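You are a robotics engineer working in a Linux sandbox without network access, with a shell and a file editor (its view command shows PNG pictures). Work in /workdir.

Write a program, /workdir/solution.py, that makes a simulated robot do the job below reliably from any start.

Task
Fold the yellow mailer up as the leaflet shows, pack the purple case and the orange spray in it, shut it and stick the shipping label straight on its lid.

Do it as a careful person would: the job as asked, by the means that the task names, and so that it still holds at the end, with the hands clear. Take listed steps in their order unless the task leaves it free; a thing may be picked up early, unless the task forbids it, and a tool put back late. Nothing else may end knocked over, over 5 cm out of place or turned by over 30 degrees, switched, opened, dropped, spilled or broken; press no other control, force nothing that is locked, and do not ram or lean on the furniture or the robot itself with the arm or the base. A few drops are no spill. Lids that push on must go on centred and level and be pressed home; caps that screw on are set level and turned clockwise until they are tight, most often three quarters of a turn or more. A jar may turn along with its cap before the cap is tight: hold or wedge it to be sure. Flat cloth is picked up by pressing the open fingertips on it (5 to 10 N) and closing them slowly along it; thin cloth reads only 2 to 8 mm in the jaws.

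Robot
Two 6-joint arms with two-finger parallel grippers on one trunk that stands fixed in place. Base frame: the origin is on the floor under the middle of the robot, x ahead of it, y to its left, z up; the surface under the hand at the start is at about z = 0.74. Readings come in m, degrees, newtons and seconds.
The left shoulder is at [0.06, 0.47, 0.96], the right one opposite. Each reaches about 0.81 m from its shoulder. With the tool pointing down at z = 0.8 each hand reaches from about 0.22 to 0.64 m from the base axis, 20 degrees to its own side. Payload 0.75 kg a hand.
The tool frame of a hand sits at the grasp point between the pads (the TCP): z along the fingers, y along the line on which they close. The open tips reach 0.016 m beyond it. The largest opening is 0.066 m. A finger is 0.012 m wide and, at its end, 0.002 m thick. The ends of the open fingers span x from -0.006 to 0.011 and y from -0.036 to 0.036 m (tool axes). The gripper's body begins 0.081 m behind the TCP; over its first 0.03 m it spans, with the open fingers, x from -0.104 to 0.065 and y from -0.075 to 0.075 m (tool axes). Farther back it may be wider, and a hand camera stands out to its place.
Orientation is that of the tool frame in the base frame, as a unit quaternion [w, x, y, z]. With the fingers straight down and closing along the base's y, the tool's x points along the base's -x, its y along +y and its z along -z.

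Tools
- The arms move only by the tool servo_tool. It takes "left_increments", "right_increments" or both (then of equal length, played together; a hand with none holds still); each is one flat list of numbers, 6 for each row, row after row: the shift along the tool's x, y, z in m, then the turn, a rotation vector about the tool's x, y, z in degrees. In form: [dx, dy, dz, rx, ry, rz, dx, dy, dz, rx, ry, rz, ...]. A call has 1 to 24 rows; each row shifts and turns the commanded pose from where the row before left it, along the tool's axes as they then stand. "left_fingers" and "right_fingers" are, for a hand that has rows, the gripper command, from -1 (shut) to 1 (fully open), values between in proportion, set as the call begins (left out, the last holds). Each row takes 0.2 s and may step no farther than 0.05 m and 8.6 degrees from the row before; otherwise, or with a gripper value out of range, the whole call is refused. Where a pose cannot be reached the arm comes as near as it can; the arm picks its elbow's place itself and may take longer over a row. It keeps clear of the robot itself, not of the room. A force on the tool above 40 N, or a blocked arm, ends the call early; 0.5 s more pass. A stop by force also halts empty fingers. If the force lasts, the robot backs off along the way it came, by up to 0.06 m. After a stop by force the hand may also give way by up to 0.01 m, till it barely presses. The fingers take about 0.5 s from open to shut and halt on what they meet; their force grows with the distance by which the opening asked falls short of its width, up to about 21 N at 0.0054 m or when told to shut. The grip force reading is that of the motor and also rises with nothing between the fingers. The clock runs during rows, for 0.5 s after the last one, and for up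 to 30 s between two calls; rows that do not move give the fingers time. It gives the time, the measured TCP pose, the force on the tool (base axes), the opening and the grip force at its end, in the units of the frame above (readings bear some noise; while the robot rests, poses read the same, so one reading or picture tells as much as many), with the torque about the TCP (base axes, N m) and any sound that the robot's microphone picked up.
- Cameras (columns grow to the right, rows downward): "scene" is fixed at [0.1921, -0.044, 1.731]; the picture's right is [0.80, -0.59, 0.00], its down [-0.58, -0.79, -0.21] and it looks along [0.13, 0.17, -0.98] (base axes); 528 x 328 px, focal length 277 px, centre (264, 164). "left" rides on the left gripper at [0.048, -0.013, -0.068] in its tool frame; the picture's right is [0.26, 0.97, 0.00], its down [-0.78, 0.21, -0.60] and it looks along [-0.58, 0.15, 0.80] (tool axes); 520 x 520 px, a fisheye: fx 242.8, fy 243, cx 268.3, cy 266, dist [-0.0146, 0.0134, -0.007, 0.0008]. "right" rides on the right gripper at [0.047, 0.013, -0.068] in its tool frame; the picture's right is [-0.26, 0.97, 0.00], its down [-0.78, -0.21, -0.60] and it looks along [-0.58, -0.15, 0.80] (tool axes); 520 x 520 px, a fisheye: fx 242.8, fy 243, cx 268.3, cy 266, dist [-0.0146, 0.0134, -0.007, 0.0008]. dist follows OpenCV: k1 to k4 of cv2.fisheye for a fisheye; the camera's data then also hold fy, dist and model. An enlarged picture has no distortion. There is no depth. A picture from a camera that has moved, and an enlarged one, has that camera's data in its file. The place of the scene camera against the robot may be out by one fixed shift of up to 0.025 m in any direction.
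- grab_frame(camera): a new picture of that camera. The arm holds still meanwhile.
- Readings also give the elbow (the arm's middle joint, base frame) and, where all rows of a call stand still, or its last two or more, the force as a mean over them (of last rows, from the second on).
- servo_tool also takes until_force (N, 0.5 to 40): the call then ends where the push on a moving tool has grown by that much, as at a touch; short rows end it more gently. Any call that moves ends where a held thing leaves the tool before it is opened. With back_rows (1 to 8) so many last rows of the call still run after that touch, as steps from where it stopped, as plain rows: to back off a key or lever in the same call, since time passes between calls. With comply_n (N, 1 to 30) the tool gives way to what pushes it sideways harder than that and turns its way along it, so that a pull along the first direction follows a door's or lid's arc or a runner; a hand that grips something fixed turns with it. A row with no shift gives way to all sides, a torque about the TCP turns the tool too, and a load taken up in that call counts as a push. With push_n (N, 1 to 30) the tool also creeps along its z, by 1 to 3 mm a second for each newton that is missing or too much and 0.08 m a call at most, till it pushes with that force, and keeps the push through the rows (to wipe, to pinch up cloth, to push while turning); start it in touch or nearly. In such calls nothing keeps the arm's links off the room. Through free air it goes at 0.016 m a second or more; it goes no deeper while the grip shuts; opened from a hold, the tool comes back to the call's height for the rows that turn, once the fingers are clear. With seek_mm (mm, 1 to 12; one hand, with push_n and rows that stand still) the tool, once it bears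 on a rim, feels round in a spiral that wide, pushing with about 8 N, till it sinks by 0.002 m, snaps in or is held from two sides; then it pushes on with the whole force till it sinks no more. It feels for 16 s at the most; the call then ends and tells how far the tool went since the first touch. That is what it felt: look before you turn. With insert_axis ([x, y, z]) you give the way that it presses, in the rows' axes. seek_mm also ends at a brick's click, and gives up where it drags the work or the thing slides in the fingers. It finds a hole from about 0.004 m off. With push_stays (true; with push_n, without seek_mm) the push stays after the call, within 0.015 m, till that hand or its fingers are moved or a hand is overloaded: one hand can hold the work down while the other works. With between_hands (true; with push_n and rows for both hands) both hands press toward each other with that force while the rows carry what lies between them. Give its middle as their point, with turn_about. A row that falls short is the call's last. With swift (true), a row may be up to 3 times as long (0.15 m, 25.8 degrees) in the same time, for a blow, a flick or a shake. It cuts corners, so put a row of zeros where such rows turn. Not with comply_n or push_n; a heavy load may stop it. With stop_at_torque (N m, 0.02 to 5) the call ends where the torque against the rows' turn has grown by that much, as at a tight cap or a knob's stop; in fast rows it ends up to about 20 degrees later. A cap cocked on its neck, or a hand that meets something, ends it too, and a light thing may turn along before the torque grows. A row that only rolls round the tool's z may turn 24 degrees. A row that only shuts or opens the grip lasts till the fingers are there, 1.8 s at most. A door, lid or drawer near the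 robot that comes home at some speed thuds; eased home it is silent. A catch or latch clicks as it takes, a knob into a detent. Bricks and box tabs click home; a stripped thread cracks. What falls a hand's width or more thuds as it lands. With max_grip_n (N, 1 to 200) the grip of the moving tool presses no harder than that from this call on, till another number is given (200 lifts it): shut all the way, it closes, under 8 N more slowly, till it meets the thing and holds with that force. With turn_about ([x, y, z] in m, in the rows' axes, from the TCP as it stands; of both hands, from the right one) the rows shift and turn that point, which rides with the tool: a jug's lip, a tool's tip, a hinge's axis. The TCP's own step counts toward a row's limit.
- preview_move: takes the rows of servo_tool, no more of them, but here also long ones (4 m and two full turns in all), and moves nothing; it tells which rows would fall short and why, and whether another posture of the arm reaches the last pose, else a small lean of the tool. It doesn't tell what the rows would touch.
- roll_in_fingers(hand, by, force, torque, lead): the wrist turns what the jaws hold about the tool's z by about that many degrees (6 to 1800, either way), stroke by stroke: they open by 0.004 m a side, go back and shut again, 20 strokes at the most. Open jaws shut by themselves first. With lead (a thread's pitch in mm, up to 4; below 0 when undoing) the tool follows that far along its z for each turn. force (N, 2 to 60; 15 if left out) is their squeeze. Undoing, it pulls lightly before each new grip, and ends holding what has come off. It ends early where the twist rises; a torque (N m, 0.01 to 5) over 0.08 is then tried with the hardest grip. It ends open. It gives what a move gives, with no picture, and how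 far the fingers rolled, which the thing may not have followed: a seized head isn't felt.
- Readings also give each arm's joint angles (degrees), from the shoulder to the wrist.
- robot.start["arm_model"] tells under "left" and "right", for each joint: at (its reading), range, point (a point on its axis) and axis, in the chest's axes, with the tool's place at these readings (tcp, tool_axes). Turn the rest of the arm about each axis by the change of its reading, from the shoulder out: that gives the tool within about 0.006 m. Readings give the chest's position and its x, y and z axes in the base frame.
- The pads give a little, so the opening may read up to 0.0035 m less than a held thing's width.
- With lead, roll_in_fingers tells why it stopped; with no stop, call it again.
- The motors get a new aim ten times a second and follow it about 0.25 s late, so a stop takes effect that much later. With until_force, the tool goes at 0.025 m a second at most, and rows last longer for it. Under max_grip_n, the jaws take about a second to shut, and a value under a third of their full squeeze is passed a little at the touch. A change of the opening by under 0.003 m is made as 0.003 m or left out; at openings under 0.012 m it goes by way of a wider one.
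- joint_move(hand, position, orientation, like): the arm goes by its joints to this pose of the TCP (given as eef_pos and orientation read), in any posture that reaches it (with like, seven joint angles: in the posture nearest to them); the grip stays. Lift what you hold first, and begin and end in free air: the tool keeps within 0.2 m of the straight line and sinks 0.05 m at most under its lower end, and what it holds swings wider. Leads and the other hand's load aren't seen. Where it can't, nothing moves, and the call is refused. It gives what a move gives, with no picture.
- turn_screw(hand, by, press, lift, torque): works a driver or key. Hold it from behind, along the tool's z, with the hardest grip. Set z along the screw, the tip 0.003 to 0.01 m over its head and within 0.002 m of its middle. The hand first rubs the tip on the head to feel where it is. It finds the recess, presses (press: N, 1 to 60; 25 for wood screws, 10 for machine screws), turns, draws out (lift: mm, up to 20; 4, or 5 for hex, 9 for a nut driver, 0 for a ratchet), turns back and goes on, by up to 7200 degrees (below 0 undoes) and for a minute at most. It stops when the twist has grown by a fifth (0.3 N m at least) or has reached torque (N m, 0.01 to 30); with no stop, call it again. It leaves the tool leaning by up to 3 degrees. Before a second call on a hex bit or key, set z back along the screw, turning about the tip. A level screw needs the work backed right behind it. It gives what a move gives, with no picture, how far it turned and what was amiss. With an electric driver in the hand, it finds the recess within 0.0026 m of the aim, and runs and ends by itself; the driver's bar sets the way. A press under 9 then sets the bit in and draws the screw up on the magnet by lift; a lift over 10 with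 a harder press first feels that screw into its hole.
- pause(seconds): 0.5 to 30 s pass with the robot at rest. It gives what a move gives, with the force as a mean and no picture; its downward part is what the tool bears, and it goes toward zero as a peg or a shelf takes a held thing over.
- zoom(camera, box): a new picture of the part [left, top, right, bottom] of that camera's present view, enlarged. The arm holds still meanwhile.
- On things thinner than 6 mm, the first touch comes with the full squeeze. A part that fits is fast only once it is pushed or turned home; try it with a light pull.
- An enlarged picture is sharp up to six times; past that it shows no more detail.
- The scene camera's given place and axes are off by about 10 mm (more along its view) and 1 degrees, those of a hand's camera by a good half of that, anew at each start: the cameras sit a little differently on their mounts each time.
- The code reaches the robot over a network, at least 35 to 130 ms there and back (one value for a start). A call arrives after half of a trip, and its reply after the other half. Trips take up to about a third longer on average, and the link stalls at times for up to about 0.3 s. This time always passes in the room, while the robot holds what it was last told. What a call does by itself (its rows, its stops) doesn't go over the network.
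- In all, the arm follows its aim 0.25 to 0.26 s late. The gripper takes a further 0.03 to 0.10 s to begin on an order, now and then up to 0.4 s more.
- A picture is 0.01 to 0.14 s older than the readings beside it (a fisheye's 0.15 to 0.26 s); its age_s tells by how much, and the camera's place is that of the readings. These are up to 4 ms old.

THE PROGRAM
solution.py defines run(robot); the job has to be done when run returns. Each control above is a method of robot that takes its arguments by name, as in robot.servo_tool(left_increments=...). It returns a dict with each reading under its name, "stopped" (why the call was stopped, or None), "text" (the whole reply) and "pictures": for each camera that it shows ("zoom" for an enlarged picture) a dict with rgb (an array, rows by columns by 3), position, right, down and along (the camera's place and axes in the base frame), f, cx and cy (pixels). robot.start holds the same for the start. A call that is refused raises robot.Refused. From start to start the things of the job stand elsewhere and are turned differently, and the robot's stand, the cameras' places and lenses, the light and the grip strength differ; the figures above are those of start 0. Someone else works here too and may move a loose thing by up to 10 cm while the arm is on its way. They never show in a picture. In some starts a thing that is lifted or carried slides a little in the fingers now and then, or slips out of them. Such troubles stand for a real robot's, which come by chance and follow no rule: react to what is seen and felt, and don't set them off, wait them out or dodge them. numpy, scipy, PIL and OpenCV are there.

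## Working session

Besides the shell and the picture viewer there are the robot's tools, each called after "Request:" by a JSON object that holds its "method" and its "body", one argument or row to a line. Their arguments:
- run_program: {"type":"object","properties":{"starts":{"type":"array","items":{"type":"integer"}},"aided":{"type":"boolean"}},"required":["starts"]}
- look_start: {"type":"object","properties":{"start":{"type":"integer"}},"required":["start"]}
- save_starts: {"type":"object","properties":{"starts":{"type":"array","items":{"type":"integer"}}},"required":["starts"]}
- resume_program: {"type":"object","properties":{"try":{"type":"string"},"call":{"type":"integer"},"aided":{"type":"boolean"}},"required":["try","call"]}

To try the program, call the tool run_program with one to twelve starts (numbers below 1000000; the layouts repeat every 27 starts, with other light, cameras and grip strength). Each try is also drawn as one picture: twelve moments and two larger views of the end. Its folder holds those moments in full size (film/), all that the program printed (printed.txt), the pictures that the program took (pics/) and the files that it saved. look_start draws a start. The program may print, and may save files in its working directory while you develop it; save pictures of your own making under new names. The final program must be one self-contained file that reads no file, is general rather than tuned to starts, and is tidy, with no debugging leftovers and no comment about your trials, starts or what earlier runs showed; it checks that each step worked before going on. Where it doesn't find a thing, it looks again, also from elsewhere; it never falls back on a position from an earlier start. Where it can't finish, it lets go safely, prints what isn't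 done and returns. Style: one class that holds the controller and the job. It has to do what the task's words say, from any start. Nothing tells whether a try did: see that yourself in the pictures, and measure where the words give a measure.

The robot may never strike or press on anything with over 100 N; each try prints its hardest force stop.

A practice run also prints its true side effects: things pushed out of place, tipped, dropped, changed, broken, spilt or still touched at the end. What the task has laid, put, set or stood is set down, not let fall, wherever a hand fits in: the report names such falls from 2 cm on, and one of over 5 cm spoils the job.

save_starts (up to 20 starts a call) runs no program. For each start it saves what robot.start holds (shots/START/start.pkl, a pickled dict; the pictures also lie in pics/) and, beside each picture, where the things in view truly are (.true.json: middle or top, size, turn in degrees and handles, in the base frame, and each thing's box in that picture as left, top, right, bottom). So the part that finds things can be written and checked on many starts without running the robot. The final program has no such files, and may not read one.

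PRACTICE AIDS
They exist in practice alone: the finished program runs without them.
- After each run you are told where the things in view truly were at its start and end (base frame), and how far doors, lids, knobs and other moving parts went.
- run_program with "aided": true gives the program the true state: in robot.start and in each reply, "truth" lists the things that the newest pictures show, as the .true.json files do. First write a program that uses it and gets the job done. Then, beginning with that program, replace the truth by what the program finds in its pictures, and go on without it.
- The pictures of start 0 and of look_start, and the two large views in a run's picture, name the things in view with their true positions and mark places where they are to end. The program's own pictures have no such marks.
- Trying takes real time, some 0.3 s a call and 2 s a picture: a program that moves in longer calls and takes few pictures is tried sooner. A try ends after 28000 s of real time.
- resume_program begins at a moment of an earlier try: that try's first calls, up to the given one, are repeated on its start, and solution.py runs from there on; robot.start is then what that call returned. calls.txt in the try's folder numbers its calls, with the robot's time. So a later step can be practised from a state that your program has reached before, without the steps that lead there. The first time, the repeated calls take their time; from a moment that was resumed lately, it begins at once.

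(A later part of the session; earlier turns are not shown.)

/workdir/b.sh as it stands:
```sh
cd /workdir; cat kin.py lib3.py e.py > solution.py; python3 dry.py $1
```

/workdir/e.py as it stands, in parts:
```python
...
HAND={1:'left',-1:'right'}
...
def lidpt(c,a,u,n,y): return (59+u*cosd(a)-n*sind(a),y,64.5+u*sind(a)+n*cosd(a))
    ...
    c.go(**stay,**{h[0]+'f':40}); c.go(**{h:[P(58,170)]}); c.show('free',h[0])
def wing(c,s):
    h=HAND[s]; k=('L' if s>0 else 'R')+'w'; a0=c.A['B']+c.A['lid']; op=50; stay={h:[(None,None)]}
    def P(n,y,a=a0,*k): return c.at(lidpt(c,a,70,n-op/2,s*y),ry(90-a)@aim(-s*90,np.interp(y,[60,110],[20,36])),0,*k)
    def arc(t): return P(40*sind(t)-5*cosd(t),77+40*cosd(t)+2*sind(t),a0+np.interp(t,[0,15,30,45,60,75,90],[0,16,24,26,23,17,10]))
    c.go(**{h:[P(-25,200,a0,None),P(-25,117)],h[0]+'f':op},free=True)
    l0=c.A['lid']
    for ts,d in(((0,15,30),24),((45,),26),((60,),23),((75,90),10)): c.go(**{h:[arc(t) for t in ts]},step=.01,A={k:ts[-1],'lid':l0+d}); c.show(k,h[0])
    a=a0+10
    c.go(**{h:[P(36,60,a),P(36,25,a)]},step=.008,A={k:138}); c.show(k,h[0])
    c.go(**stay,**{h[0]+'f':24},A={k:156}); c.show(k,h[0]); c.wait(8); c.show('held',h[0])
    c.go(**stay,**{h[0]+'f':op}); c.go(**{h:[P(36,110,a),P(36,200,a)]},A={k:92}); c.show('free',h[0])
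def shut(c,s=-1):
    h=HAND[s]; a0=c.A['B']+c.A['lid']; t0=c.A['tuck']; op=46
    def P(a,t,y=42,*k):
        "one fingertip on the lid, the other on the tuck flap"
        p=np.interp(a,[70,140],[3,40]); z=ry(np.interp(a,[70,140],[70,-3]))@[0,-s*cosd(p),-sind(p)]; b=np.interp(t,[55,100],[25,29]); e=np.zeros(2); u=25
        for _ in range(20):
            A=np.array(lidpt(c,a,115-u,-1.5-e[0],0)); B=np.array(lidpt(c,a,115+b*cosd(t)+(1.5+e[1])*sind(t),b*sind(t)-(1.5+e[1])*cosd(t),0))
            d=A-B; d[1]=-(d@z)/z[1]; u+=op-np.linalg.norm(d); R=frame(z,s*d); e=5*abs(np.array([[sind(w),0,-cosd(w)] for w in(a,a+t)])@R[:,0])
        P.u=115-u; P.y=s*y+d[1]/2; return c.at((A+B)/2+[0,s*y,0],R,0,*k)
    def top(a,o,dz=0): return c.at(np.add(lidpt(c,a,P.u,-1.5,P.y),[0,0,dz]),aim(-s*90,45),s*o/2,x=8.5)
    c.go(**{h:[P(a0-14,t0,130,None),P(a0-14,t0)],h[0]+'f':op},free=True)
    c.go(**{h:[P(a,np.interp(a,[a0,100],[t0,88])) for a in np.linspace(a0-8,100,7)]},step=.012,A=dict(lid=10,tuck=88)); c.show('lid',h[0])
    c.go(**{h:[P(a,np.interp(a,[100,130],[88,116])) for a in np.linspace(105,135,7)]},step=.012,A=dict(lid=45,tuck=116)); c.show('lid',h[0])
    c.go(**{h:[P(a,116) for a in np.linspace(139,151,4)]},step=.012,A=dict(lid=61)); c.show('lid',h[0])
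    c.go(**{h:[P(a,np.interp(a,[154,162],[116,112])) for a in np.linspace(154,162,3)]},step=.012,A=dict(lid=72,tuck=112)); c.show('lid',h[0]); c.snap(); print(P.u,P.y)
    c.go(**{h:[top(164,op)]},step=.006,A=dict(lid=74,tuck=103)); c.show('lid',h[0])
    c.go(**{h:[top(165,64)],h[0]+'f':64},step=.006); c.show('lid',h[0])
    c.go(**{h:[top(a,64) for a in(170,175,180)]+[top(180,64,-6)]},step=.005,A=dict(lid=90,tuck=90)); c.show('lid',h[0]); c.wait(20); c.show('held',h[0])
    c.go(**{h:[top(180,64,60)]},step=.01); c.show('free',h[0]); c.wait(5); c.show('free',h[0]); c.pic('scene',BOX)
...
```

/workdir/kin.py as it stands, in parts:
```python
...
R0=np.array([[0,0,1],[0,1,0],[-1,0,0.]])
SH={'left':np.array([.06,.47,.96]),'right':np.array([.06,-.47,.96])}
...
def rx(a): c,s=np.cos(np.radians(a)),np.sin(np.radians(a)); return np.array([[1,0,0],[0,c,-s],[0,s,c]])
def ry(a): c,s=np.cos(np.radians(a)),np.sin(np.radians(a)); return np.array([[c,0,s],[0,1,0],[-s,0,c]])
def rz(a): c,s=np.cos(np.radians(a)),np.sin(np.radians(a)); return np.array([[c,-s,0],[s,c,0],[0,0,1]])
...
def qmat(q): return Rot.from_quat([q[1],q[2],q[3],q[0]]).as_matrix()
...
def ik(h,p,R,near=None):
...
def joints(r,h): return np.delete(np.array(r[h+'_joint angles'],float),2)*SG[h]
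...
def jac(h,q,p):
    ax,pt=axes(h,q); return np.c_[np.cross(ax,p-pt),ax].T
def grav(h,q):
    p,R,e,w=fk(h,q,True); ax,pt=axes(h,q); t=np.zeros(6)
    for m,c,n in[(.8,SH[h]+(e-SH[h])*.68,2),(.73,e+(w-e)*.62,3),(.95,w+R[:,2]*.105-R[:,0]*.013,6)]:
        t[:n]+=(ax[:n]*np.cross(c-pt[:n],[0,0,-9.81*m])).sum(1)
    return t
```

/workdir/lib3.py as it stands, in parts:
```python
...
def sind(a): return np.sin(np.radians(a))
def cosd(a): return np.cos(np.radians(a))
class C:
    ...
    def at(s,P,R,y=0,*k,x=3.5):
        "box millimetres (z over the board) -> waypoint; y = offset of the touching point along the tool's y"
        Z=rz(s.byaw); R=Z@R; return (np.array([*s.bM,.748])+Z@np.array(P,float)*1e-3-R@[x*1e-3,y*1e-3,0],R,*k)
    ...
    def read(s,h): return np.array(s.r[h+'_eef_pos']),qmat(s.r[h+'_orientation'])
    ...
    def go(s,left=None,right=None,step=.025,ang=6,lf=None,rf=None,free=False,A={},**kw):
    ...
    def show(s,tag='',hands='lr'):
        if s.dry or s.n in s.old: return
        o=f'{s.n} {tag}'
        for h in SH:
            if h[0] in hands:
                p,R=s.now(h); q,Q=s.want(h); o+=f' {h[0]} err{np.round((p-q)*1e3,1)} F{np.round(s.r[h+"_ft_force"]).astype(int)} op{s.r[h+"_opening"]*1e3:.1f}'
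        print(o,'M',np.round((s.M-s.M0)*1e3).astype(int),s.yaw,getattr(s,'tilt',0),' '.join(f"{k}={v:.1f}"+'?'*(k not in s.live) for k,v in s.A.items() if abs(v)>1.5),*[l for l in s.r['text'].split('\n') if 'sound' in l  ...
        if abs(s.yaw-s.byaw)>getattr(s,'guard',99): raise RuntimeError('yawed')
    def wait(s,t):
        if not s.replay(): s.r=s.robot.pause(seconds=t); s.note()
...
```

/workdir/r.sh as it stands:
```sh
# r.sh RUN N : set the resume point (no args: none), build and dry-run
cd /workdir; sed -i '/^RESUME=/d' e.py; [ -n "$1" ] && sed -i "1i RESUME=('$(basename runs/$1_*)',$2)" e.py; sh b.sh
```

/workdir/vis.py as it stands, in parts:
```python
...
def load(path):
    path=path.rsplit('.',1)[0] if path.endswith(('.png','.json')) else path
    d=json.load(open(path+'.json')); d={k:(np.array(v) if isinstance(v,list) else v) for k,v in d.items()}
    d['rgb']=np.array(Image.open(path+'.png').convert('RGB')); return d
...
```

```bash
cd /workdir
cat > tmp/t.py <<'E'
import sys; sys.path.insert(0,'.')
from kin import *
def aim(az,pitch,roll=0): return rz(az)@ry(pitch)@rx(roll)@R0
a=67
for h,s in(('left',1),('right',-1)):
  for p in(0,15,30,42):
    o=[];q=None
    for t in range(0,121,15):
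        R=ry(90-a)@rz(s*t)@aim(-s*90,p); P=np.array([.39+.059+.06*np.cos(np.radians(a)),.09+s*.08,.748+.0645+.06*np.sin(np.radians(a))])
        q=ik(h,P-R[:,2]*.017,R,q); o.append('-' if q is None else '%d,%d,%d'%tuple(q[3:]))
    print(h,p,*o)
E
python3 tmp/t.py
```

```text
left 0 -99,83,125 -112,72,132 -131,61,141 -156,51,153 171,44,172 135,43,-163 105,51,-142 85,63,-128 73,78,-117
left 15 -85,75,113 -95,61,116 -109,45,120 -132,30,131 0,-17,-13 -67,-22,42 -98,-38,62 -112,-55,70 -120,-73,73
left 30 -68,72,99 -73,56,95 -77,40,88 -75,23,75 -32,8,19 40,18,-64 47,36,-81 45,54,-88 43,72,-92
left 42 -55,73,87 -55,59,78 -52,45,64 -41,33,41 -16,28,4 10,32,-33 24,44,-57 29,59,-72 30,75,-82
right 0 114,67,-117 130,55,-128 152,43,-142 -175,34,-166 -133,33,159 -99,42,131 -80,58,113 -70,77,98 -
right 15 94,61,-101 104,44,-105 120,27,-113 160,11,-144 85,-15,-60 111,-34,-79 121,-55,-86 126,-79,-93 -
right 30 71,61,-80 71,44,-74 65,28,-59 31,17,-17 -17,23,41 -33,40,64 -36,60,73 - -
right 42 54,68,-64 50,54,-53 39,42,-34 20,37,-5 0,41,24 -14,54,47 -21,72,60 - -
```

```bash
cd /workdir; python3 - <<'E'
s=open('e.py').read()
a=s.index("def wing(c,s):"); b=s.index("def shut(")
s=s[:a]+'''def wing(c,s):
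    h=HAND[s]; k=('L' if s>0 else 'R')+'w'; a=c.A['B']+c.A['lid']; op=50; stay={h:[(None,None)]}; f=h[0]+'f'
    def T(t,d=6,*k):
        p=np.interp(t,[0,30,60,85,105],[30,40,42,30,14]); return c.at(lidpt(c,a,62+(d-6)*np.tan(np.radians(p)),d*sind(t),s*(77+d*cosd(t))),ry(90-a)@rz(s*t)@aim(-s*90,p),0,*k)
    c.go(**{h:[T(0,80,None),T(0)],f:40},free=True); c.go(**stay,**{f:6}); c.show('slot',h[0])
    c.go(**{h:[T(t) for t in np.linspace(10,60,6)]},A={k:52}); c.show(k,h[0])
    c.go(**{h:[T(t) for t in np.linspace(69,105,5)]},A={k:97}); c.show(k,h[0]); c.wait(6)
    c.go(**{h:[T(t) for t in np.linspace(96,60,5)]},A={k:56}); c.show('back',h[0])
    c.go(**stay,**{f:24}); c.go(**{h:[T(60,70)]}); c.show('free',h[0]); w=c.A[k]; a=c.A['B']+c.A['lid']
    def P(n,y,*k): return c.at(lidpt(c,a,70,n-op/2,s*y),ry(90-a)@aim(-s*90,np.interp(y,[60,110],[20,30])),0,*k)
    c.go(**{h:[P(75,150,None),P(33,150),P(33,115)],f:op},free=True)
    c.go(**{h:[P(34,100),P(38,88)]},step=.006,A={k:78}); c.show(k,h[0])
    c.go(**{h:[P(39,78)]},step=.006,A={k:90}); c.show(k,h[0])
    c.go(**{h:[P(38,60),P(37,25)]},step=.008,A={k:138}); c.show(k,h[0])
    c.go(**stay,**{f:24},A={k:156}); c.show(k,h[0]); c.wait(8); c.show('held',h[0])
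    c.go(**stay,**{f:op}); c.go(**{h:[P(37,110),P(37,170)]},A={k:92}); c.show('free',h[0])
'''+s[b:]
open('e.py','w').write(s)
E
sh r.sh 057 207 | cut -c1-200 | grep -v touch | head -36
```

```text
208 J {'l': [-12, 37, 93, -72, 71, 100]} | r.f/F=4 r.f/Rfe=-1 r.f/Ro=-1 r.f/Rt=-1 r.f/Ri=-1 r.f/Rbe=1
210 J {'l': [-12, 37, 93, -72, 71, 100]} | l.f/lid=4 l.f/Lw=-1
211 J {'l': [-32, 17, 107, -18, 28, 3]} dql=14 | 
212 J {'l': [-55, 29, 101, 64, 57, -111]} dql=17 | 
214 J {'l': [-32, 17, 107, -18, 28, 3]} dql=17 | 
215 J {'l': [-32, 17, 107, -18, 28, 3]} | 
216 J {'l': [-31, 4, 110, -16, 38, 1]} | l.f/Lw=5
217 J {'l': [-8, 34, 96, -70, 74, 101]} | 
218 J {'l': [-11, 35, 98, -77, 72, 104]} | l.f/Lw=-1
219 J {'l': [-12, 35, 99, -80, 72, 106]} | l.f/lid=5
220 J {'l': [-18, 38, 96, -87, 68, 106]} | 
221 J {'l': [-18, 38, 96, -87, 68, 106]} | l.f/lid=-1 l.f/tuck=2
223 J {'l': [-18, 38, 96, -87, 68, 106]} | 
224 J {'l': [-1, 32, 99, -67, 78, 105]} | 
225 J {'l': [-25, 18, 126, -79, 40, 126]} | 
226 J {'l': [-25, 23, 126, -84, 39, 133]} | l.f/Lt=-1 l.f/Lo=-1 l.f/Li=-1 l.f/F=-1 l.f/Lfe=-1 l.f/Lbe=4
227 J {'r': [36, 15, 112, 62, 42, -96]} | 
228 J {'r': [32, 51, 66, 73, 63, -78]} | 
229 J {'r': [32, 51, 66, 73, 63, -78]} | r.f/lid=3 r.f/Rw=1
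230 J {'r': [49, 40, 67, 0, 45, 28]} dqr=11 | r.f/Rw=-1
231 J {'r': [65, 64, 32, -53, 84, 86]} | 
233 J {'r': [49, 40, 67, 0, 45, 28]} | 
234 J {'r': [49, 40, 67, 0, 45, 28]} | 
235 J {'r': [50, 27, 75, 0, 51, 28]} | 
236 J {'r': [30, 45, 74, 73, 65, -82]} | 
237 J {'r': [32, 47, 73, 80, 62, -85]} | r.f/Rw=-1
238 J {'r': [33, 48, 73, 83, 61, -87]} | 
239 J {'r': [37, 54, 63, 86, 57, -84]} | 
240 J {'r': [37, 54, 63, 86, 57, -84]} | r.f/lid=-1 r.f/tuck=4
242 J {'r': [37, 54, 63, 86, 57, -84]} | 
243 J {'r': [24, 40, 83, 73, 68, -88]} | 
244 J {'r': [33, 61, 58, 106, 65, -22]} | 
245 J {'r': [38, 45, 77, 92, 62, -81]} | r.f/tuck=-0 r.f/lid=-1
246 J {'r': [47, 36, 88, 72, 37, -94]} | l.f/Lw=1
247 J {'r': [50, 35, 92, 74, 30, -114]} | 
248 J {'r': [51, 36, 94, 80, 29, -138]} | r.f/Rw=6
```

Request:
{"method": "resume_program", "body": {
  "try": "057_start0",
  "call": 207,
  "aided": true
}}

```text
start 0: the program ran to its end; ended at 615 s after 42 calls; force stops 0; side effects: order box lid is still touched; order box flap is still touched; order box left roll is still touched; order box left dust is still touched; picture: runs/058_start0/film.png
truly, at the start (base frame, m): yellow mailer middle [0.3, 0.076, 0.749], turned -90.0 degrees; purple case middle [0.306, 0.376, 0.759], turned -174.0 degrees; yellow mailer inside top [0.304, 0.076, 0.751], turned -90.0 degrees; orange spray middle [0.539, 0.348, 0.765], turned -96.0 degrees; shipping label middle [0.41, -0.236, 0.823], turned -90.0 degrees; yellow mailer right back ear middle [0.389, -0.035, 0.749], turned to 0.0 degrees (shut 90.0, open 0.0); yellow mailer right outer wall middle [0.3, -0.044, 0.749], turned to 0.0 degrees (shut 90.0, open 0.0); yellow mailer right wall top middle [0.3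, -0.079, 0.749], turned to -0.0 degrees (shut 90.0, open 0.0); yellow mailer right inner wall middle [0.3, -0.113, 0.749], turned to -0.0 degrees (shut 90.0, open 0.0); yellow mailer back wall middle [0.391, 0.076, 0.749], turned to -0.0 degrees (shut 90.0, open 0.0); packing board middle [0.392, 0.076, 0.744], turned -90.0 degrees; yellow mailer right lid wing middle [0.48, -0.024, 0.749], turned to 0.0 degrees (shut 90.0, open 0.0); yellow mailer right front ear middle [0.211, -0.035, 0.749], turned to -0.0 degrees (shut 90.0, open 0.0); yellow mailer lid middle [0.479, 0.076, 0.749], turned to 0.0 degrees (shut 90.0, open 0.0); yellow mailer front wall middle [0.21, 0.076, 0.749], turned to 0.0 degrees (shut 90.0, open 0.0); label feeder middle [0.453, -0.236, 0.785], turned -90.0 degrees
truly, at the end (base frame, m): yellow mailer middle [0.375, 0.094, 0.749], turned -100.0 degrees; purple case middle [0.373, 0.095, 0.762], turned 170.0 degrees; orange spray middle [0.365, 0.093, 0.79], turned 170.0 degrees; shipping label middle [0.411, -0.236, 0.823], turned -90.0 degrees; yellow mailer left wall top middle [0.39, 0.177, 0.812], turned to 94.8 degrees (shut 90.0, open 0.0); yellow mailer tuck flap middle [0.377, 0.093, 0.892], turned to 135.3 degrees (shut 90.0, open 0.0); yellow mailer right lid wing middle [0.376, 0.001, 0.858], turned to 52.3 degrees (shut 90.0, open 0.0); yellow mailer left inner wall middle [0.389, 0.174, 0.781], turned to 85.3 degrees (shut 90.0, open 0.0); yellow mailer lid middle [0.409, 0.087, 0.865], turned to 22.2 degrees (shut 90.0, open 0.0); yellow mailer left outer wall middle [0.39, 0.181, 0.781], turned to 89.6 degrees (shut 90.0, open 0.0); yellow mailer left lid wing middle [0.425, 0.186, 0.865], turned to 3.9 degrees (shut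 90.0, open 0.0); yellow mailer right wall top middle [0.36, 0.01, 0.812], turned to 95.0 degrees (shut 90.0, open 0.0); yellow mailer front wall middle [0.316, 0.104, 0.781], turned to 89.5 degrees (shut 90.0, open 0.0); yellow mailer right inner wall middle [0.36, 0.013, 0.781], turned to 85.0 degrees (shut 90.0, open 0.0); yellow mailer right outer wall middle [0.359, 0.006, 0.781], turned to 89.6 degrees (shut 90.0, open 0.0); yellow mailer right front ear middle [0.327, 0.016, 0.78], turned to 89.5 degrees (shut 90.0, open 0.0)
truly, parts that move: yellow mailer right back ear turns from 90 (shut) to 0 (open) degrees: 0 at the start, 0 to 0 on the way, 0 at the end; yellow mailer right outer wall turns from 90 (shut) to 0 (open) degrees: 0 at the start, 0 to 90.5 on the way, 89.6 at the end; yellow mailer right wall top turns from 90 (shut) to 0 (open) degrees: -0 at the start, -0 to 96.1 on the way, 95 at the end; yellow mailer right inner wall turns from 90 (shut) to 0 (open) degrees: -0 at the start, -0 to 99.5 on the way, 85 at the end; yellow mailer back wall turns from 90 (shut) to 0 (open) degrees: -0 at the start, -0 to 90.3 on the way, 90.3 at the end; yellow mailer right lid wing turns from 90 (shut) to 0 (open) degrees: 0 at the start, -1.4 to 119.8 on the way, 52.3 at the end; yellow mailer right front ear turns from 90 (shut) to 0 (open) degrees: -0 at the start, -0 to 90.1 on the way, 89.5 at the end; yellow mailer lid turns from 90 (shut) to 0 (open) degrees: 0 at the start, -28.9 to 25 on the way, 22.2 at the end
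 F[12 13 -1] op24.1 M [88 17] -1.0 0 Lw=60.8 Lbe=89.5? Rbe=89.5? Rw=55.9 lid=-22.8 B=90.1 Ro=89.6? Rt=80.7 Lo=89.6 Lt=93.1 Li=87.1 F=89.6 Rfe=89.8? tuck=52.7 Lfe=89.5? Ri=98.5
237 Rw r err[ 0.4 -0.7  1.3] F[5 1 4] op50.2 M [89 17] -1.0 0 Lw=60.8 Lbe=89.5? Rbe=89.5? Rw=77.2 lid=-22.8 B=90.1 Ro=89.6? Rt=80.7 Lo=89.6 Lt=93.2 Li=87.0 F=89.6 Rfe=89.8? tuck=52.7 Lfe=89.5? Ri=98.5
238 Rw r err[ 0.  -1.   0.4] F[-12 -11   3] op50.2 M [89 17] -1.0 0 Lw=60.8 Lbe=89.5? Rbe=89.5? Rw=89.0 lid=-22.8 B=90.1 Ro=89.6? Rt=80.7 Lo=89.6 Lt=93.2 Li=87.0 F=89.6 Rfe=89.8? tuck=52.7 Lfe=89.5? Ri=98.5
239 Rw r err[-0.3  0.   1.4] F[-14 -12   4] op48.5 M [89 17] -1.0 0 Lw=60.8 Lbe=89.5? Rbe=89.5? Rw=118.0 lid=-27.0 B=89.6 Ro=89.6? Rt=80.7 Lo=89.6 Lt=93.5 Li=86.9 F=89.6 Rfe=89.8? tuck=52.6 Lfe=89.5? Ri=98.5
240 Rw r err[1.4 0.7 0.5] F[-14 -10   5] op46.2 M [89 17] -1.0 0 Lw=60.8 Lbe=89.5? Rbe=89.5? Rw=119.2 lid=-27.7 B=89.6 Ro=89.6? Rt=80.7 Lo=89.6 Lt=93.5 Li=86.9 F=89.6 Rfe=89.8? tuck=52.6 Lfe=89.5? Ri=98.5
241 held r err[1.9 1.7 0.6] F[-7 -5  3] op45.9 M [90 17] -1.0 0 Lw=60.8 Lbe=89.5? Rbe=89.5? Rw=119.8 lid=-27.5 B=89.6 Ro=89.6? Rt=80.7 Lo=89.6 Lt=93.5 Li=86.9 F=89.6 Rfe=89.8? tuck=52.6 Lfe=89.5? Ri=98.5
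243 free r err[-0.1  1.8 -1.1] F[14  8 -6] op49.5 M [85 13] -2.0 0 Lw=60.7 Lbe=89.5? Rbe=89.5? Rw=54.9 lid=-26.6 B=90.0 Ro=89.6 Rt=80.8 Lo=89.6 Lt=93.6 Li=85.8 F=89.5 Rfe=89.8? tuck=52.6? Lfe=89.5? Ri=98.5
245 lid r err[ 7.6 -2.9  7.5] F[17 10 -3] op46.9 M [84 14] -3.0 0 Lw=37.2 Lbe=89.5? Rbe=89.5? Rw=55.1 B=90.2 Ro=89.6? Rt=80.8 Lo=89.5 Lt=93.6 Li=85.7 F=89.5 Rfe=89.8? tuck=84.1 Lfe=89.5? Ri=98.5
246 lid r err[12.6 -0.8 24.5] F[14  8  4] op47.2 M [82 15] -5.0 0 Lw=6.6 Lbe=89.5? Rbe=89.5? Rw=54.8 lid=19.8 B=90.3 Ro=89.5 Rt=87.0 Lo=89.4 Lt=93.8 Li=85.5 F=89.5 Rfe=89.8? tuck=114.6 Lfe=89.5? Ri=92.3
247 lid r err[22.5 -1.7 26.3] F[ 9  1 15] op48.2 M [82 15] -5.0 0 Lw=-2.3 Lbe=89.5? Rbe=89.5? Rw=53.9 lid=24.7 B=90.9 Ro=89.5 Rt=95.3 Lo=89.4 Lt=93.8 Li=85.5 F=89.5 Rfe=89.5 tuck=128.9 Lfe=89.5? Ri=84.6
248 lid r err[32.3 -1.8 41.3] F[11 -2 30] op49.5 M [82 15] -5.0 0 Lw=-3.8 Lbe=89.5? Rbe=89.5? Rw=51.9 lid=25.0 B=90.6 Ro=89.4 Rt=96.1 Lo=89.4 Lt=93.8 Li=85.5 F=89.5 Rfe=89.5 tuck=128.8 Lfe=89.5? Ri=83.8
79.29099199393704 -33.80842088667143
249 STOP l err[ 2.1 -7.3 13.1] F[ 0 -1  0] op55.1 r err[33.7 -6.2 27.4] F[2 2 0] op44.9 M [75 18] -10.0 0 Lw=3.0 Lbe=89.5? Rbe=89.5? Rw=49.8 lid=22.8 B=91.2 Ro=89.6 Rt=95.1 Lo=89.6 Lt=94.8 Li=85.3 F=89.5 Rfe=89.5 tuck=136.8 Lfe=89.5? Ri=84.9
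ERR yawed
```

```bash
cd /workdir; cat > pr.sh <<'E'
# pr.sh RUN keys... : printed.txt of a run with only these angles
f=$(ls -d /workdir/runs/$1_*)/printed.txt; shift; python3 - "$f" "$@" <<'P'
import sys,re
for l in open(sys.argv[1]):
    print(re.sub(r' (\w+)=(-?[\d.]+\??)',lambda m:m.group(0) if m.group(1) in sys.argv[2:] else '',l.rstrip()))
P
E
sh pr.sh 058 Lw Rw lid | head -24
```

```text
210 slot l err[ 0.2 -2.3  1.5] F[3 0 2] op6.3 M [86 16] 0.0 0 lid=-19.9
211 Lw l err[1.6 0.4 2.9] F[-2  3 -6] op6.3 M [86 16] 0.0 0 Lw=50.7 lid=-19.9
212 Lw l err[-0.9  1.9  3.5] F[-6 11  3] op5.9 M [86 16] 0.0 0 Lw=97.5 lid=-18.0
214 back l err[-0.1  0.   3.7] F[-10   6   0] op5.9 M [86 17] 0.0 0 Lw=58.5 lid=-20.4
216 free l err[ 0.2 -1.2  4.1] F[10 -6 -1] op23.8 M [86 17] 0.0 0 Lw=56.8 lid=-20.5
218 Lw l err[1.1 1.  3.4] F[3 1 3] op49.8 M [86 17] 0.0 0 Lw=80.1 lid=-20.5
219 Lw l err[0.5 0.9 4.1] F[3 2 4] op49.8 M [86 17] 0.0 0 Lw=92.7 lid=-20.6
220 Lw l err[0.1 0.7 3. ] F[-11   6   4] op50.2 M [86 17] 0.0 0 Lw=105.5 lid=-25.6
221 Lw l err[ 2.1 -0.9  2.6] F[-8  0  2] op48.2 M [87 16] -1.0 0 Lw=105.7 lid=-26.3
222 held l err[ 3.  -1.6  2.7] F[-3  0  2] op47.5 M [87 16] -1.0 0 Lw=106.2 lid=-26.2
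224 free l err[ 1.3 -2.7  3.9] F[12 -1 -7] op49.5 M [87 16] -1.0 0 Lw=61.0 lid=-22.7
226 H l err[ 2.  -5.6 13.4] F[-7  3 17] op55.4 M [88 16] -1.0 0 Lw=60.9 lid=-22.7?
229 slot r err[-0.4  1.8  0.4] F[-10  -6   3] op5.0 M [88 16] -1.0 0 Lw=60.9 lid=-21.2
230 Rw r err[0.2 0.4 2.4] F[-11 -14   0] op5.9 M [88 16] -1.0 1 Lw=60.9 Rw=49.3 lid=-21.9
231 Rw r err[ 2.  -0.1  2.5] F[-11 -26   2] op5.3 M [88 16] -1.0 0 Lw=60.9 Rw=97.1 lid=-20.4
233 back r err[0.4 1.8 0.8] F[-2 -3 -7] op5.3 M [88 17] -1.0 0 Lw=60.8 Rw=59.3 lid=-22.8
235 free r err[1.2 0.2 2.1] F[12 13 -1] op24.1 M [88 17] -1.0 0 Lw=60.8 Rw=55.9 lid=-22.8
237 Rw r err[ 0.4 -0.7  1.3] F[5 1 4] op50.2 M [89 17] -1.0 0 Lw=60.8 Rw=77.2 lid=-22.8
238 Rw r err[ 0.  -1.   0.4] F[-12 -11   3] op50.2 M [89 17] -1.0 0 Lw=60.8 Rw=89.0 lid=-22.8
239 Rw r err[-0.3  0.   1.4] F[-14 -12   4] op48.5 M [89 17] -1.0 0 Lw=60.8 Rw=118.0 lid=-27.0
240 Rw r err[1.4 0.7 0.5] F[-14 -10   5] op46.2 M [89 17] -1.0 0 Lw=60.8 Rw=119.2 lid=-27.7
241 held r err[1.9 1.7 0.6] F[-7 -5  3] op45.9 M [90 17] -1.0 0 Lw=60.8 Rw=119.8 lid=-27.5
243 free r err[-0.1  1.8 -1.1] F[14  8 -6] op49.5 M [85 13] -2.0 0 Lw=60.7 Rw=54.9 lid=-26.6
245 lid r err[ 7.6 -2.9  7.5] F[17 10 -3] op46.9 M [84 14] -3.0 0 Lw=37.2 Rw=55.1
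```

```bash
cd /workdir; python3 - <<'E'
s=open('e.py').read()
s=s.replace("a=c.A['B']+c.A['lid']; op=50; stay","a=c.A['B']+c.A['lid']; op=32; stay")
a=s.index("    c.go(**{h:[P(75,150,None)"); b=s.index("def shut(")
s=s[:a]+'''    c.go(**{h:[P(70,150,None),P(19,145),P(19,100)],f:op},free=True)
    c.go(**{h:[P(20,90),P(22,78)]},step=.005,A={k:90}); c.show(k,h[0])
    c.go(**{h:[P(23,68),P(28,55),P(28,23)]},step=.006,A={k:147}); c.show(k,h[0])
    c.go(**stay,**{f:21},A={k:160}); c.show(k,h[0]); c.wait(8); c.show('held',h[0])
    c.go(**stay,**{f:40}); c.go(**{h:[P(30,110),P(30,170)]},A={k:94}); c.show('free',h[0])
    if not c.dry and c.A[k]<85: raise RuntimeError('wing')
'''+s[b:]
open('e.py','w').write(s)
E
sh r.sh 058 216 | cut -c1-200 | grep -v touch | head -8
```

```text
217 J {'l': [-10, 34, 98, -74, 71, 105]} | r.f/F=3 r.f/Rfe=-1 r.f/Ro=-1 r.f/Rt=-1 r.f/Ri=0 r.f/Rbe=2 l.f/Lw=1
218 J {'l': [-12, 35, 99, -80, 71, 109]} | l.f/Lw=-1 l.f/lid=5
219 J {'l': [-19, 37, 97, -88, 67, 110]} | l.f/lid=-0 l.f/tuck=5
220 J {'l': [-19, 37, 97, -88, 67, 110]} | l.f/tuck=0
222 J {'l': [-19, 37, 97, -88, 67, 110]} | 
223 J {'l': [-1, 30, 102, -67, 76, 108]} | l.f/Lw=3
224 J {'l': [-25, 18, 126, -79, 40, 126]} | 
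225 J {'l': [-25, 23, 126, -84, 39, 133]} | l.f/Lt=-1 l.f/Lo=-1 l.f/Li=-1 l.f/F=-1 l.f/Lfe=-1 l.f/Lbe=3
```

Request:
{"method": "resume_program", "body": {
  "try": "058_start0",
  "call": 216,
  "aided": true
}}

```text
start 0: the program ran to its end; ended at 551 s after 9 calls; force stops 1, the hardest at 40 N; side effects: order box flap is still touched; order box lid is still touched; order box left dust is still touched; picture: runs/059_start0/film.png
truly, at the start (base frame, m): yellow mailer middle [0.3, 0.076, 0.749], turned -90.0 degrees; purple case middle [0.306, 0.376, 0.759], turned -174.0 degrees; yellow mailer inside top [0.304, 0.076, 0.751], turned -90.0 degrees; orange spray middle [0.539, 0.348, 0.765], turned -96.0 degrees; shipping label middle [0.41, -0.236, 0.823], turned -90.0 degrees; yellow mailer right back ear middle [0.389, -0.035, 0.749], turned to 0.0 degrees (shut 90.0, open 0.0); yellow mailer right outer wall middle [0.3, -0.044, 0.749], turned to 0.0 degrees (shut 90.0, open 0.0); yellow mailer right wall top middle [0.3, -0.079, 0.749], turned to -0.0 degrees (shut 90.0, open 0.0); yellow mailer right inner wall middle [0.3, -0.113, 0.749], turned to -0.0 degrees (shut 90.0, open 0.0); yellow mailer back wall middle [0.391, 0.076, 0.749], turned to -0.0 degrees (shut 90.0, open 0.0); packing board middle [0.392, 0.076, 0.744], turned -90.0 degrees; yellow mailer right lid wing middle [0.48, -0.024, 0.749], turned to 0.0 degrees (shut 90.0, open 0.0); yellow mailer right front ear middle [0.211, -0.035, 0.749], turned to -0.0 degrees (shut 90.0, open 0.0); yellow mailer lid middle [0.479, 0.076, 0.749], turned to 0.0 degrees (shut 90.0, open 0.0); yellow mailer front wall middle [0.21, 0.076, 0.749], turned to 0.0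 degrees (shut 90.0, open 0.0); label feeder middle [0.453, -0.236, 0.785], turned -90.0 degrees
truly, at the end (base frame, m): yellow mailer middle [0.299, 0.159, 0.75], turned -94.0 degrees; purple case middle [0.295, 0.159, 0.762], turned 173.0 degrees; yellow mailer inside top [0.303, 0.159, 0.751], turned -94.0 degrees; orange spray middle [0.281, 0.148, 0.79], turned 178.0 degrees; shipping label middle [0.411, -0.236, 0.823], turned -90.0 degrees; yellow mailer lid middle [0.381, 0.153, 0.864], turned to -26.2 degrees (shut 90.0, open 0.0); yellow mailer left lid wing middle [0.366, 0.226, 0.875], turned to 102.2 degrees (shut 90.0, open 0.0); yellow mailer tuck flap middle [0.383, 0.153, 0.933], turned to 78.9 degrees (shut 90.0, open 0.0); yellow mailer right lid wing middle [0.374, 0.053, 0.865], turned to -1.3 degrees (shut 90.0, open 0.0); yellow mailer back wall middle [0.357, 0.155, 0.781], turned to 91.0 degrees (shut 90.0, open 0.0); yellow mailer right wall top middle [0.292, 0.074, 0.813], turned to 80.9 degrees (shut 90.0, open 0.0); yellow mailer right outer wall middle [0.292, 0.071, 0.781], turned to 89.6 degrees (shut 90.0, open 0.0); yellow mailer left wall top middle [0.305, 0.244, 0.813], turned to 81.5 degrees (shut 90.0, open 0.0); yellow mailer right inner wall middle [0.293, 0.078, 0.783], turned to 98.4 degrees (shut 90.0, open 0.0); packing board middle [0.393, 0.076, 0.744], turned -90.0 degrees; yellow mailer left inner wall middle [0.305, 0.24, 0.783], turned to 97.8 degrees (shut 90.0, open 0.0)
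truly, parts that move: yellow mailer right back ear turns from 90 (shut) to 0 (open) degrees: 0 at the start, 0 to 0 on the way, 0 at the end; yellow mailer right outer wall turns from 90 (shut) to 0 (open) degrees: 0 at the start, 0 to 90.4 on the way, 89.6 at the end; yellow mailer right wall top turns from 90 (shut) to 0 (open) degrees: -0 at the start, -0 to 80.9 on the way, 80.9 at the end; yellow mailer right inner wall turns from 90 (shut) to 0 (open) degrees: -0 at the start, -0 to 99.2 on the way, 98.4 at the end; yellow mailer back wall turns from 90 (shut) to 0 (open) degrees: -0 at the start, -0 to 91 on the way, 91 at the end; yellow mailer right lid wing turns from 90 (shut) to 0 (open) degrees: 0 at the start, -1.4 to 0 on the way, -1.3 at the end; yellow mailer right front ear turns from 90 (shut) to 0 (open) degrees: -0 at the start, -0 to -0 on the way, -0 at the end; yellow mailer lid turns from 90 (shut) to 0 (open) degrees: 0 at the start, -26.2 to 0 on the way, -26.2 at the end
218 Lw l err[1.7 1.  3.2] F[3 2 2] op31.7 M [86 17] 0.0 0 Lw=92.9 Lbe=89.5 Rbe=89.5? lid=-21.2 B=90.0 Ro=90.4 Rt=80.3 Lo=89.6? Lt=81.1 Li=98.2? F=89.5 Rfe=90.0? tuck=53.2 Lfe=89.5? Ri=99.0
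219 Lw l err[0.8 2.  3.2] F[-9  6  4] op32.3 M [86 17] 0.0 0 Lw=146.7 Lbe=89.5 Rbe=89.5? lid=-20.4 B=90.1 Ro=90.4 Rt=80.6 Lo=89.6? Lt=81.1 Li=98.2? F=89.5 Rfe=90.0? tuck=52.8 Lfe=89.5? Ri=98.7
220 Lw l err[1.4 1.  2.7] F[-6  3  4] op19.1 M [86 17] 0.0 0 Lw=163.6 Lbe=89.5 Rbe=89.5? lid=-16.4 B=90.5 Ro=90.3 Rt=80.6 Lo=89.6? Lt=81.1 Li=98.2? F=89.5 Rfe=90.0? tuck=52.8 Lfe=89.5? Ri=98.6
221 held l err[1.7 0.  2.5] F[-3  3  2] op20.1 M [86 17] 0.0 0 Lw=162.5 Lbe=89.5 Rbe=89.5? lid=-17.2 B=90.5 Ro=90.4 Rt=80.7 Lo=89.6? Lt=81.1 Li=98.2? F=89.5 Rfe=90.0? tuck=52.8 Lfe=89.5? Ri=98.6
223 free l err[-0.5 -2.4  4.2] F[13 -1 -7] op38.6 M [ 82 161] -3.0 2 Lw=136.6 Lbe=89.5 Rbe=89.5? lid=-23.7 B=89.5 Ro=90.4? Rt=80.7 Lo=89.6 Lt=81.3 Li=98.0 F=89.5? Rfe=90.0? tuck=52.7 Lfe=89.5? Ri=98.6?
225 STOP l err[19.7 -3.2 47.2] F[0 0 0] op63.4 r err[-1.7  1.7 -0.5] F[ 0 -1  1] op55.4 M [-1 83] -4.0 0 Lw=102.3 Lbe=89.5 Rbe=89.5? lid=-26.2 B=91.0 Ro=89.6 Rt=80.9 Lo=89.6? Lt=81.5 Li=98.0? F=89.5? Rfe=90.0? tuck=78.9 Lfe=89.5? Ri=98.4
STOP stopped in row 6 (left hand): the force on the tool passed its limit at 40 N (the readings are from after the stop); the commanded pose is now the measured one
ERR stop
```

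```bash
cd /workdir
python3 - <<'E'
s=open('e.py').read()
s=s.replace("c.go(**stay,**{f:21},A={k:160})","c.go(**stay,**{f:22},A={k:160})")
s=s.replace("c.go(**stay,**{f:40}); c.go(**{h:[P(30,110),P(30,170)]},A={k:94}); c.show('free',h[0])","c.go(**stay,**{f:66}); c.go(**{h:[P(45,23)]},step=.005,A={k:96}); c.show('off',h[0]); c.go(**{h:[P(45,110),P(45,170)]}); c.show('free',h[0])")
s=s.replace("P(23,68),P(28,55),P(28,23)","P(23,68),P(26,55),P(26,23)")
open('e.py','w').write(s)
E
sh r.sh 058 216 | cut -c1-200 | grep -v touch | head -9 | tail -5
```

```text
222 J {'l': [-19, 37, 97, -88, 67, 110]} | 
223 J {'l': [-19, 34, 102, -89, 66, 111]} | l.f/lid=0 l.f/tuck=5 l.f/Lw=5
224 J {'l': [-2, 28, 106, -68, 76, 109]} | l.f/Lw=1
225 J {'l': [-25, 18, 126, -79, 40, 126]} | 
226 J {'l': [-25, 23, 126, -84, 39, 133]} | l.f/Lt=-1 l.f/Lo=-1 l.f/Li=-1 l.f/F=-1 l.f/Lfe=-1 l.f/Lbe=3
```

Request:
{"method": "resume_program", "body": {
  "try": "058_start0",
  "call": 216,
  "aided": true
}}

```text
start 0: the program ran to its end; ended at 586 s after 22 calls; force stops 0; side effects: order box front is still touched; order box right dust is still touched; order box left roll is still touched; order box left dust is still touched; picture: runs/060_start0/film.png
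truly, at the start (base frame, m): yellow mailer middle [0.3, 0.076, 0.749], turned -90.0 degrees; purple case middle [0.306, 0.376, 0.759], turned -174.0 degrees; yellow mailer inside top [0.304, 0.076, 0.751], turned -90.0 degrees; orange spray middle [0.539, 0.348, 0.765], turned -96.0 degrees; shipping label middle [0.41, -0.236, 0.823], turned -90.0 degrees; yellow mailer right back ear middle [0.389, -0.035, 0.749], turned to 0.0 degrees (shut 90.0, open 0.0); yellow mailer right outer wall middle [0.3, -0.044, 0.749], turned to 0.0 degrees (shut 90.0, open 0.0); yellow mailer right wall top middle [0.3, -0.079, 0.749], turned to -0.0 degrees (shut 90.0, open 0.0); yellow mailer right inner wall middle [0.3, -0.113, 0.749], turned to -0.0 degrees (shut 90.0, open 0.0); yellow mailer back wall middle [0.391, 0.076, 0.749], turned to -0.0 degrees (shut 90.0, open 0.0); packing board middle [0.392, 0.076, 0.744], turned -90.0 degrees; yellow mailer right lid wing middle [0.48, -0.024, 0.749], turned to 0.0 degrees (shut 90.0, open 0.0); yellow mailer right front ear middle [0.211, -0.035, 0.749], turned to -0.0 degrees (shut 90.0, open 0.0); yellow mailer lid middle [0.479, 0.076, 0.749], turned to 0.0 degrees (shut 90.0, open 0.0); yellow mailer front wall middle [0.21, 0.076, 0.749], turned to 0.0 degrees (shut 90.0, open 0.0); label feeder middle [0.453, -0.236, 0.785], turned -90.0 degrees
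truly, at the end (base frame, m): yellow mailer middle [0.413, 0.122, 0.751], turned -69.0 degrees; purple case middle [0.41, 0.123, 0.764], turned -159.0 degrees; yellow mailer inside top [0.417, 0.123, 0.753], turned -69.0 degrees; orange spray middle [0.403, 0.117, 0.792], turned -160.0 degrees; shipping label middle [0.411, -0.236, 0.823], turned -90.0 degrees; yellow mailer left wall top middle [0.382, 0.202, 0.812], turned to 93.4 degrees (shut 90.0, open 0.0); yellow mailer right lid wing middle [0.493, 0.075, 0.878], turned to 93.8 degrees (shut 90.0, open 0.0); yellow mailer left front ear middle [0.351, 0.19, 0.78], turned to 89.5 degrees (shut 90.0, open 0.0); yellow mailer left inner wall middle [0.383, 0.198, 0.781], turned to 86.3 degrees (shut 90.0, open 0.0); yellow mailer left outer wall middle [0.381, 0.205, 0.781], turned to 89.6 degrees (shut 90.0, open 0.0); yellow mailer left back ear middle [0.412, 0.213, 0.779], turned to 89.5 degrees (shut 90.0, open 0.0); yellow mailer right wall top middle [0.443, 0.044, 0.817], turned to 80.8 degrees (shut 90.0, open 0.0); yellow mailer front wall middle [0.358, 0.101, 0.782], turned to 89.4 degrees (shut 90.0, open 0.0); yellow mailer left lid wing middle [0.441, 0.212, 0.875], turned to 104.4 degrees (shut 90.0, open 0.0); yellow mailer lid middle [0.486, 0.153, 0.868], turned to -21.8 degrees (shut 90.0, open 0.0); yellow mailer right inner wall middle [0.442, 0.047, 0.786], turned to 98.5 degrees (shut 90.0, open 0.0)
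truly, parts that move: yellow mailer right back ear turns from 90 (shut) to 0 (open) degrees: 0 at the start, 0 to 90 on the way, 89.5 at the end; yellow mailer right outer wall turns from 90 (shut) to 0 (open) degrees: 0 at the start, 0 to 90.4 on the way, 90.3 at the end; yellow mailer right wall top turns from 90 (shut) to 0 (open) degrees: -0 at the start, -0 to 80.8 on the way, 80.8 at the end; yellow mailer right inner wall turns from 90 (shut) to 0 (open) degrees: -0 at the start, -0 to 99 on the way, 98.5 at the end; yellow mailer back wall turns from 90 (shut) to 0 (open) degrees: -0 at the start, -0 to 90.7 on the way, 90.5 at the end; yellow mailer right lid wing turns from 90 (shut) to 0 (open) degrees: 0 at the start, -1.3 to 97.9 on the way, 93.8 at the end; yellow mailer right front ear turns from 90 (shut) to 0 (open) degrees: -0 at the start, -0 to 90 on the way, 89.8 at the end; yellow mailer lid turns from 90 (shut) to 0 (open) degrees: 0 at the start, -22.5 to 0 on the way, -21.8 at the end
lid=-21.7 B=90.0 Ro=90.3 Rt=80.6 Lo=89.6? Lt=81.1 Li=98.2? F=89.5 Rfe=89.8 tuck=52.8 Lfe=89.5? Ri=98.7
220 Lw l err[0.8 0.9 2.5] F[-6  3  3] op21.1 M [86 17] 0.0 0 Lw=160.7 Lbe=89.5? Rbe=89.9 lid=-18.2 B=90.3 Ro=90.3 Rt=80.6 Lo=89.6? Lt=81.1? Li=98.2? F=89.5 Rfe=89.9 tuck=52.8 Lfe=89.5? Ri=98.7
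221 held l err[1.3 0.2 2.4] F[-4  3  2] op20.8 M [86 17] 0.0 0 Lw=161.1 Lbe=89.5? Rbe=90.0 lid=-18.4 B=90.3 Ro=90.4 Rt=80.6 Lo=89.6? Lt=81.1? Li=98.2? F=89.5 Rfe=90.0 tuck=52.7 Lfe=89.5? Ri=98.6
223 off l err[0.5 0.4 2.8] F[11 -3 -7] op66.0 M [86 17] 0.0 0 Lw=96.0 Lbe=89.5? Rbe=90.0 lid=-20.5 B=90.0 Ro=90.4 Rt=80.6 Lo=89.6? Lt=81.1 Li=98.2? F=89.5 Rfe=90.0 tuck=52.7 Lfe=89.5? Ri=98.6
224 free l err[ 1.3 -3.6  4. ] F[12 -1 -6] op66.0 M [86 17] 0.0 0 Lw=95.9 Lbe=89.5? Rbe=90.0 lid=-19.8 B=90.7 Ro=90.4 Rt=80.7 Lo=89.6? Lt=81.1? Li=98.2? F=89.5 Rfe=90.0 tuck=52.7? Lfe=89.5? Ri=98.6
226 H l err[ 1.8 -5.8 13.3] F[-7  2 16] op56.1 M [86 17] 0.0 0 Lw=95.9 Lbe=89.5? Rbe=89.8 lid=-19.8? B=90.6 Ro=90.3 Rt=80.7 Lo=90.0 Lt=91.0 Li=89.5 F=89.5 Rfe=89.8 tuck=52.7? Lfe=89.6 Ri=98.5
229 slot r err[-0.   1.5  0.4] F[-7 -6  2] op5.0 M [86 17] 0.0 0 Lw=95.9 Lbe=89.5? Rbe=89.5 lid=-18.9 B=90.6 Ro=90.3? Rt=80.8 Lo=90.4 Lt=92.9 Li=87.5 F=89.5 Rfe=89.8? tuck=52.6 Lfe=90.0 Ri=98.5?
230 Rw r err[-0.8  0.3  1.9] F[-11 -14   0] op5.9 M [86 17] 0.0 1 Lw=95.9 Lbe=89.5? Rbe=89.5 Rw=49.7 lid=-18.7 B=90.6 Ro=90.3? Rt=80.8 Lo=90.2 Lt=93.1 Li=87.3 F=89.6 Rfe=89.8? tuck=52.6 Lfe=89.7 Ri=98.5?
231 Rw r err[2.  0.2 2.9] F[ -9 -24   2] op5.6 M [86 17] 0.0 0 Lw=95.9 Lbe=89.5? Rbe=89.5 Rw=97.7 lid=-17.4 B=90.6 Ro=90.3? Rt=80.8 Lo=89.6 Lt=93.2 Li=87.1 F=89.6 Rfe=89.8? tuck=52.6 Lfe=89.5 Ri=98.5?
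233 back r err[0.4 2.1 0.8] F[-1 -2 -6] op5.3 M [87 17] 0.0 1 Lw=95.8 Lbe=89.5? Rbe=89.5 Rw=60.1 lid=-21.1 B=90.6 Ro=90.3? Rt=80.8 Lo=90.2 Lt=93.5 Li=86.9 F=89.6 Rfe=89.8? tuck=52.6 Lfe=89.7 Ri=98.5?
235 free r err[-0.1  1.3  2.7] F[10 13 -1] op24.1 M [87 17] 0.0 0 Lw=95.7 Lbe=89.5? Rbe=89.5? Rw=56.3 lid=-21.1 B=90.5 Ro=90.3? Rt=80.8? Lo=89.6 Lt=93.8 Li=86.3 F=89.6 Rfe=89.8? tuck=52.6 Lfe=89.5 Ri=98.5?
237 Rw r err[ 2.6 -1.1  2.7] F[-6 -7  4] op32.3 M [87 17] 0.0 1 Lw=95.7 Lbe=89.5? Rbe=89.5 Rw=83.8 lid=-20.0 B=90.6 Ro=90.3? Rt=80.8 Lo=90.4 Lt=94.1 Li=86.3 F=89.6 Rfe=89.8? tuck=52.6 Lfe=90.0 Ri=98.5?
238 Rw r err[ 2.2 -1.7 -0.3] F[-14 -14   4] op32.3 M [113  46] 21.0 1 Lw=104.4 Lbe=89.5? Rbe=89.5 Rw=93.7 lid=-21.8 B=90.7 Ro=90.3? Rt=80.8 Lo=89.6 Lt=93.4 Li=86.3 F=89.4 Rfe=89.8? tuck=52.6? Lfe=89.5 Ri=98.5
ERR yawed
```

```bash
cd /workdir; cat > tmp/stiff.py <<'E'
import sys,pickle; sys.path.insert(0,'.')
from kin import *
L=[l for l in pickle.load(open('runs/060_start0/log.pkl','rb')) if 'left_ft_force' in l['r'] and not l['r']['stopped'] and l.get('end')]
for h in SH:
    X=[];D=[];G=[]
    for l in L:
        r=l['r']; p=np.array(r[h+'_eef_pos']); q=ik(h,p,qmat(r[h+'_orientation']),joints(r,h))
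        X.append(jac(h,q,p).T@np.r_[r[h+'_ft_force'],r[h+'_wrist_torque']]); D.append(l['state'][0][h]-q); G.append(grav(h,q))
    X,D,G=map(np.array,(X,D,G))
    for j in range(6):
        A=np.c_[X[:,j],G[:,j],np.ones(len(X))]; m=np.ones(len(X),bool)
        for _ in range(4):
            w=np.linalg.lstsq(A[m],D[m,j],rcond=None)[0]; e=D[:,j]-A@w; m=abs(e)<3*e[m].std()
        print(h,j,np.round(w,3),'rms',e[m].std().round(3),m.sum(),len(m),'range',X[:,j].min().round(1),X[:,j].max().round(1))
E
python3 tmp/stiff.py
```

```text
left 0 [-0.089  0.    -0.077] rms 0.274 184 184 range -3.3 4.5
left 1 [-0.321 -0.15   0.886] rms 0.86 184 184 range -8.3 4.3
left 2 [-0.14   0.077 -0.087] rms 0.38 184 184 range -5.4 4.6
left 3 [-0.197  0.845 -0.354] rms 0.385 177 184 range -1.5 1.2
left 4 [-0.093  0.072 -0.099] rms 0.483 184 184 range -4.7 4.9
left 5 [-1.707 -1.964  0.118] rms 0.342 181 184 range -0.2 0.2
right 0 [-0.016  0.     0.075] rms 0.182 183 184 range -4.8 2.7
right 1 [-0.311  0.095 -0.867] rms 0.641 183 184 range -9.0 4.1
right 2 [-0.13  -0.175  0.673] rms 0.215 177 184 range -5.3 5.6
right 3 [-0.488  0.885  0.061] rms 0.433 184 184 range -1.0 1.4
right 4 [-0.012  0.427 -0.39 ] rms 0.339 180 184 range -3.9 4.8
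right 5 [-0.681  2.238  0.06 ] rms 0.524 184 184 range -0.2 0.2
```

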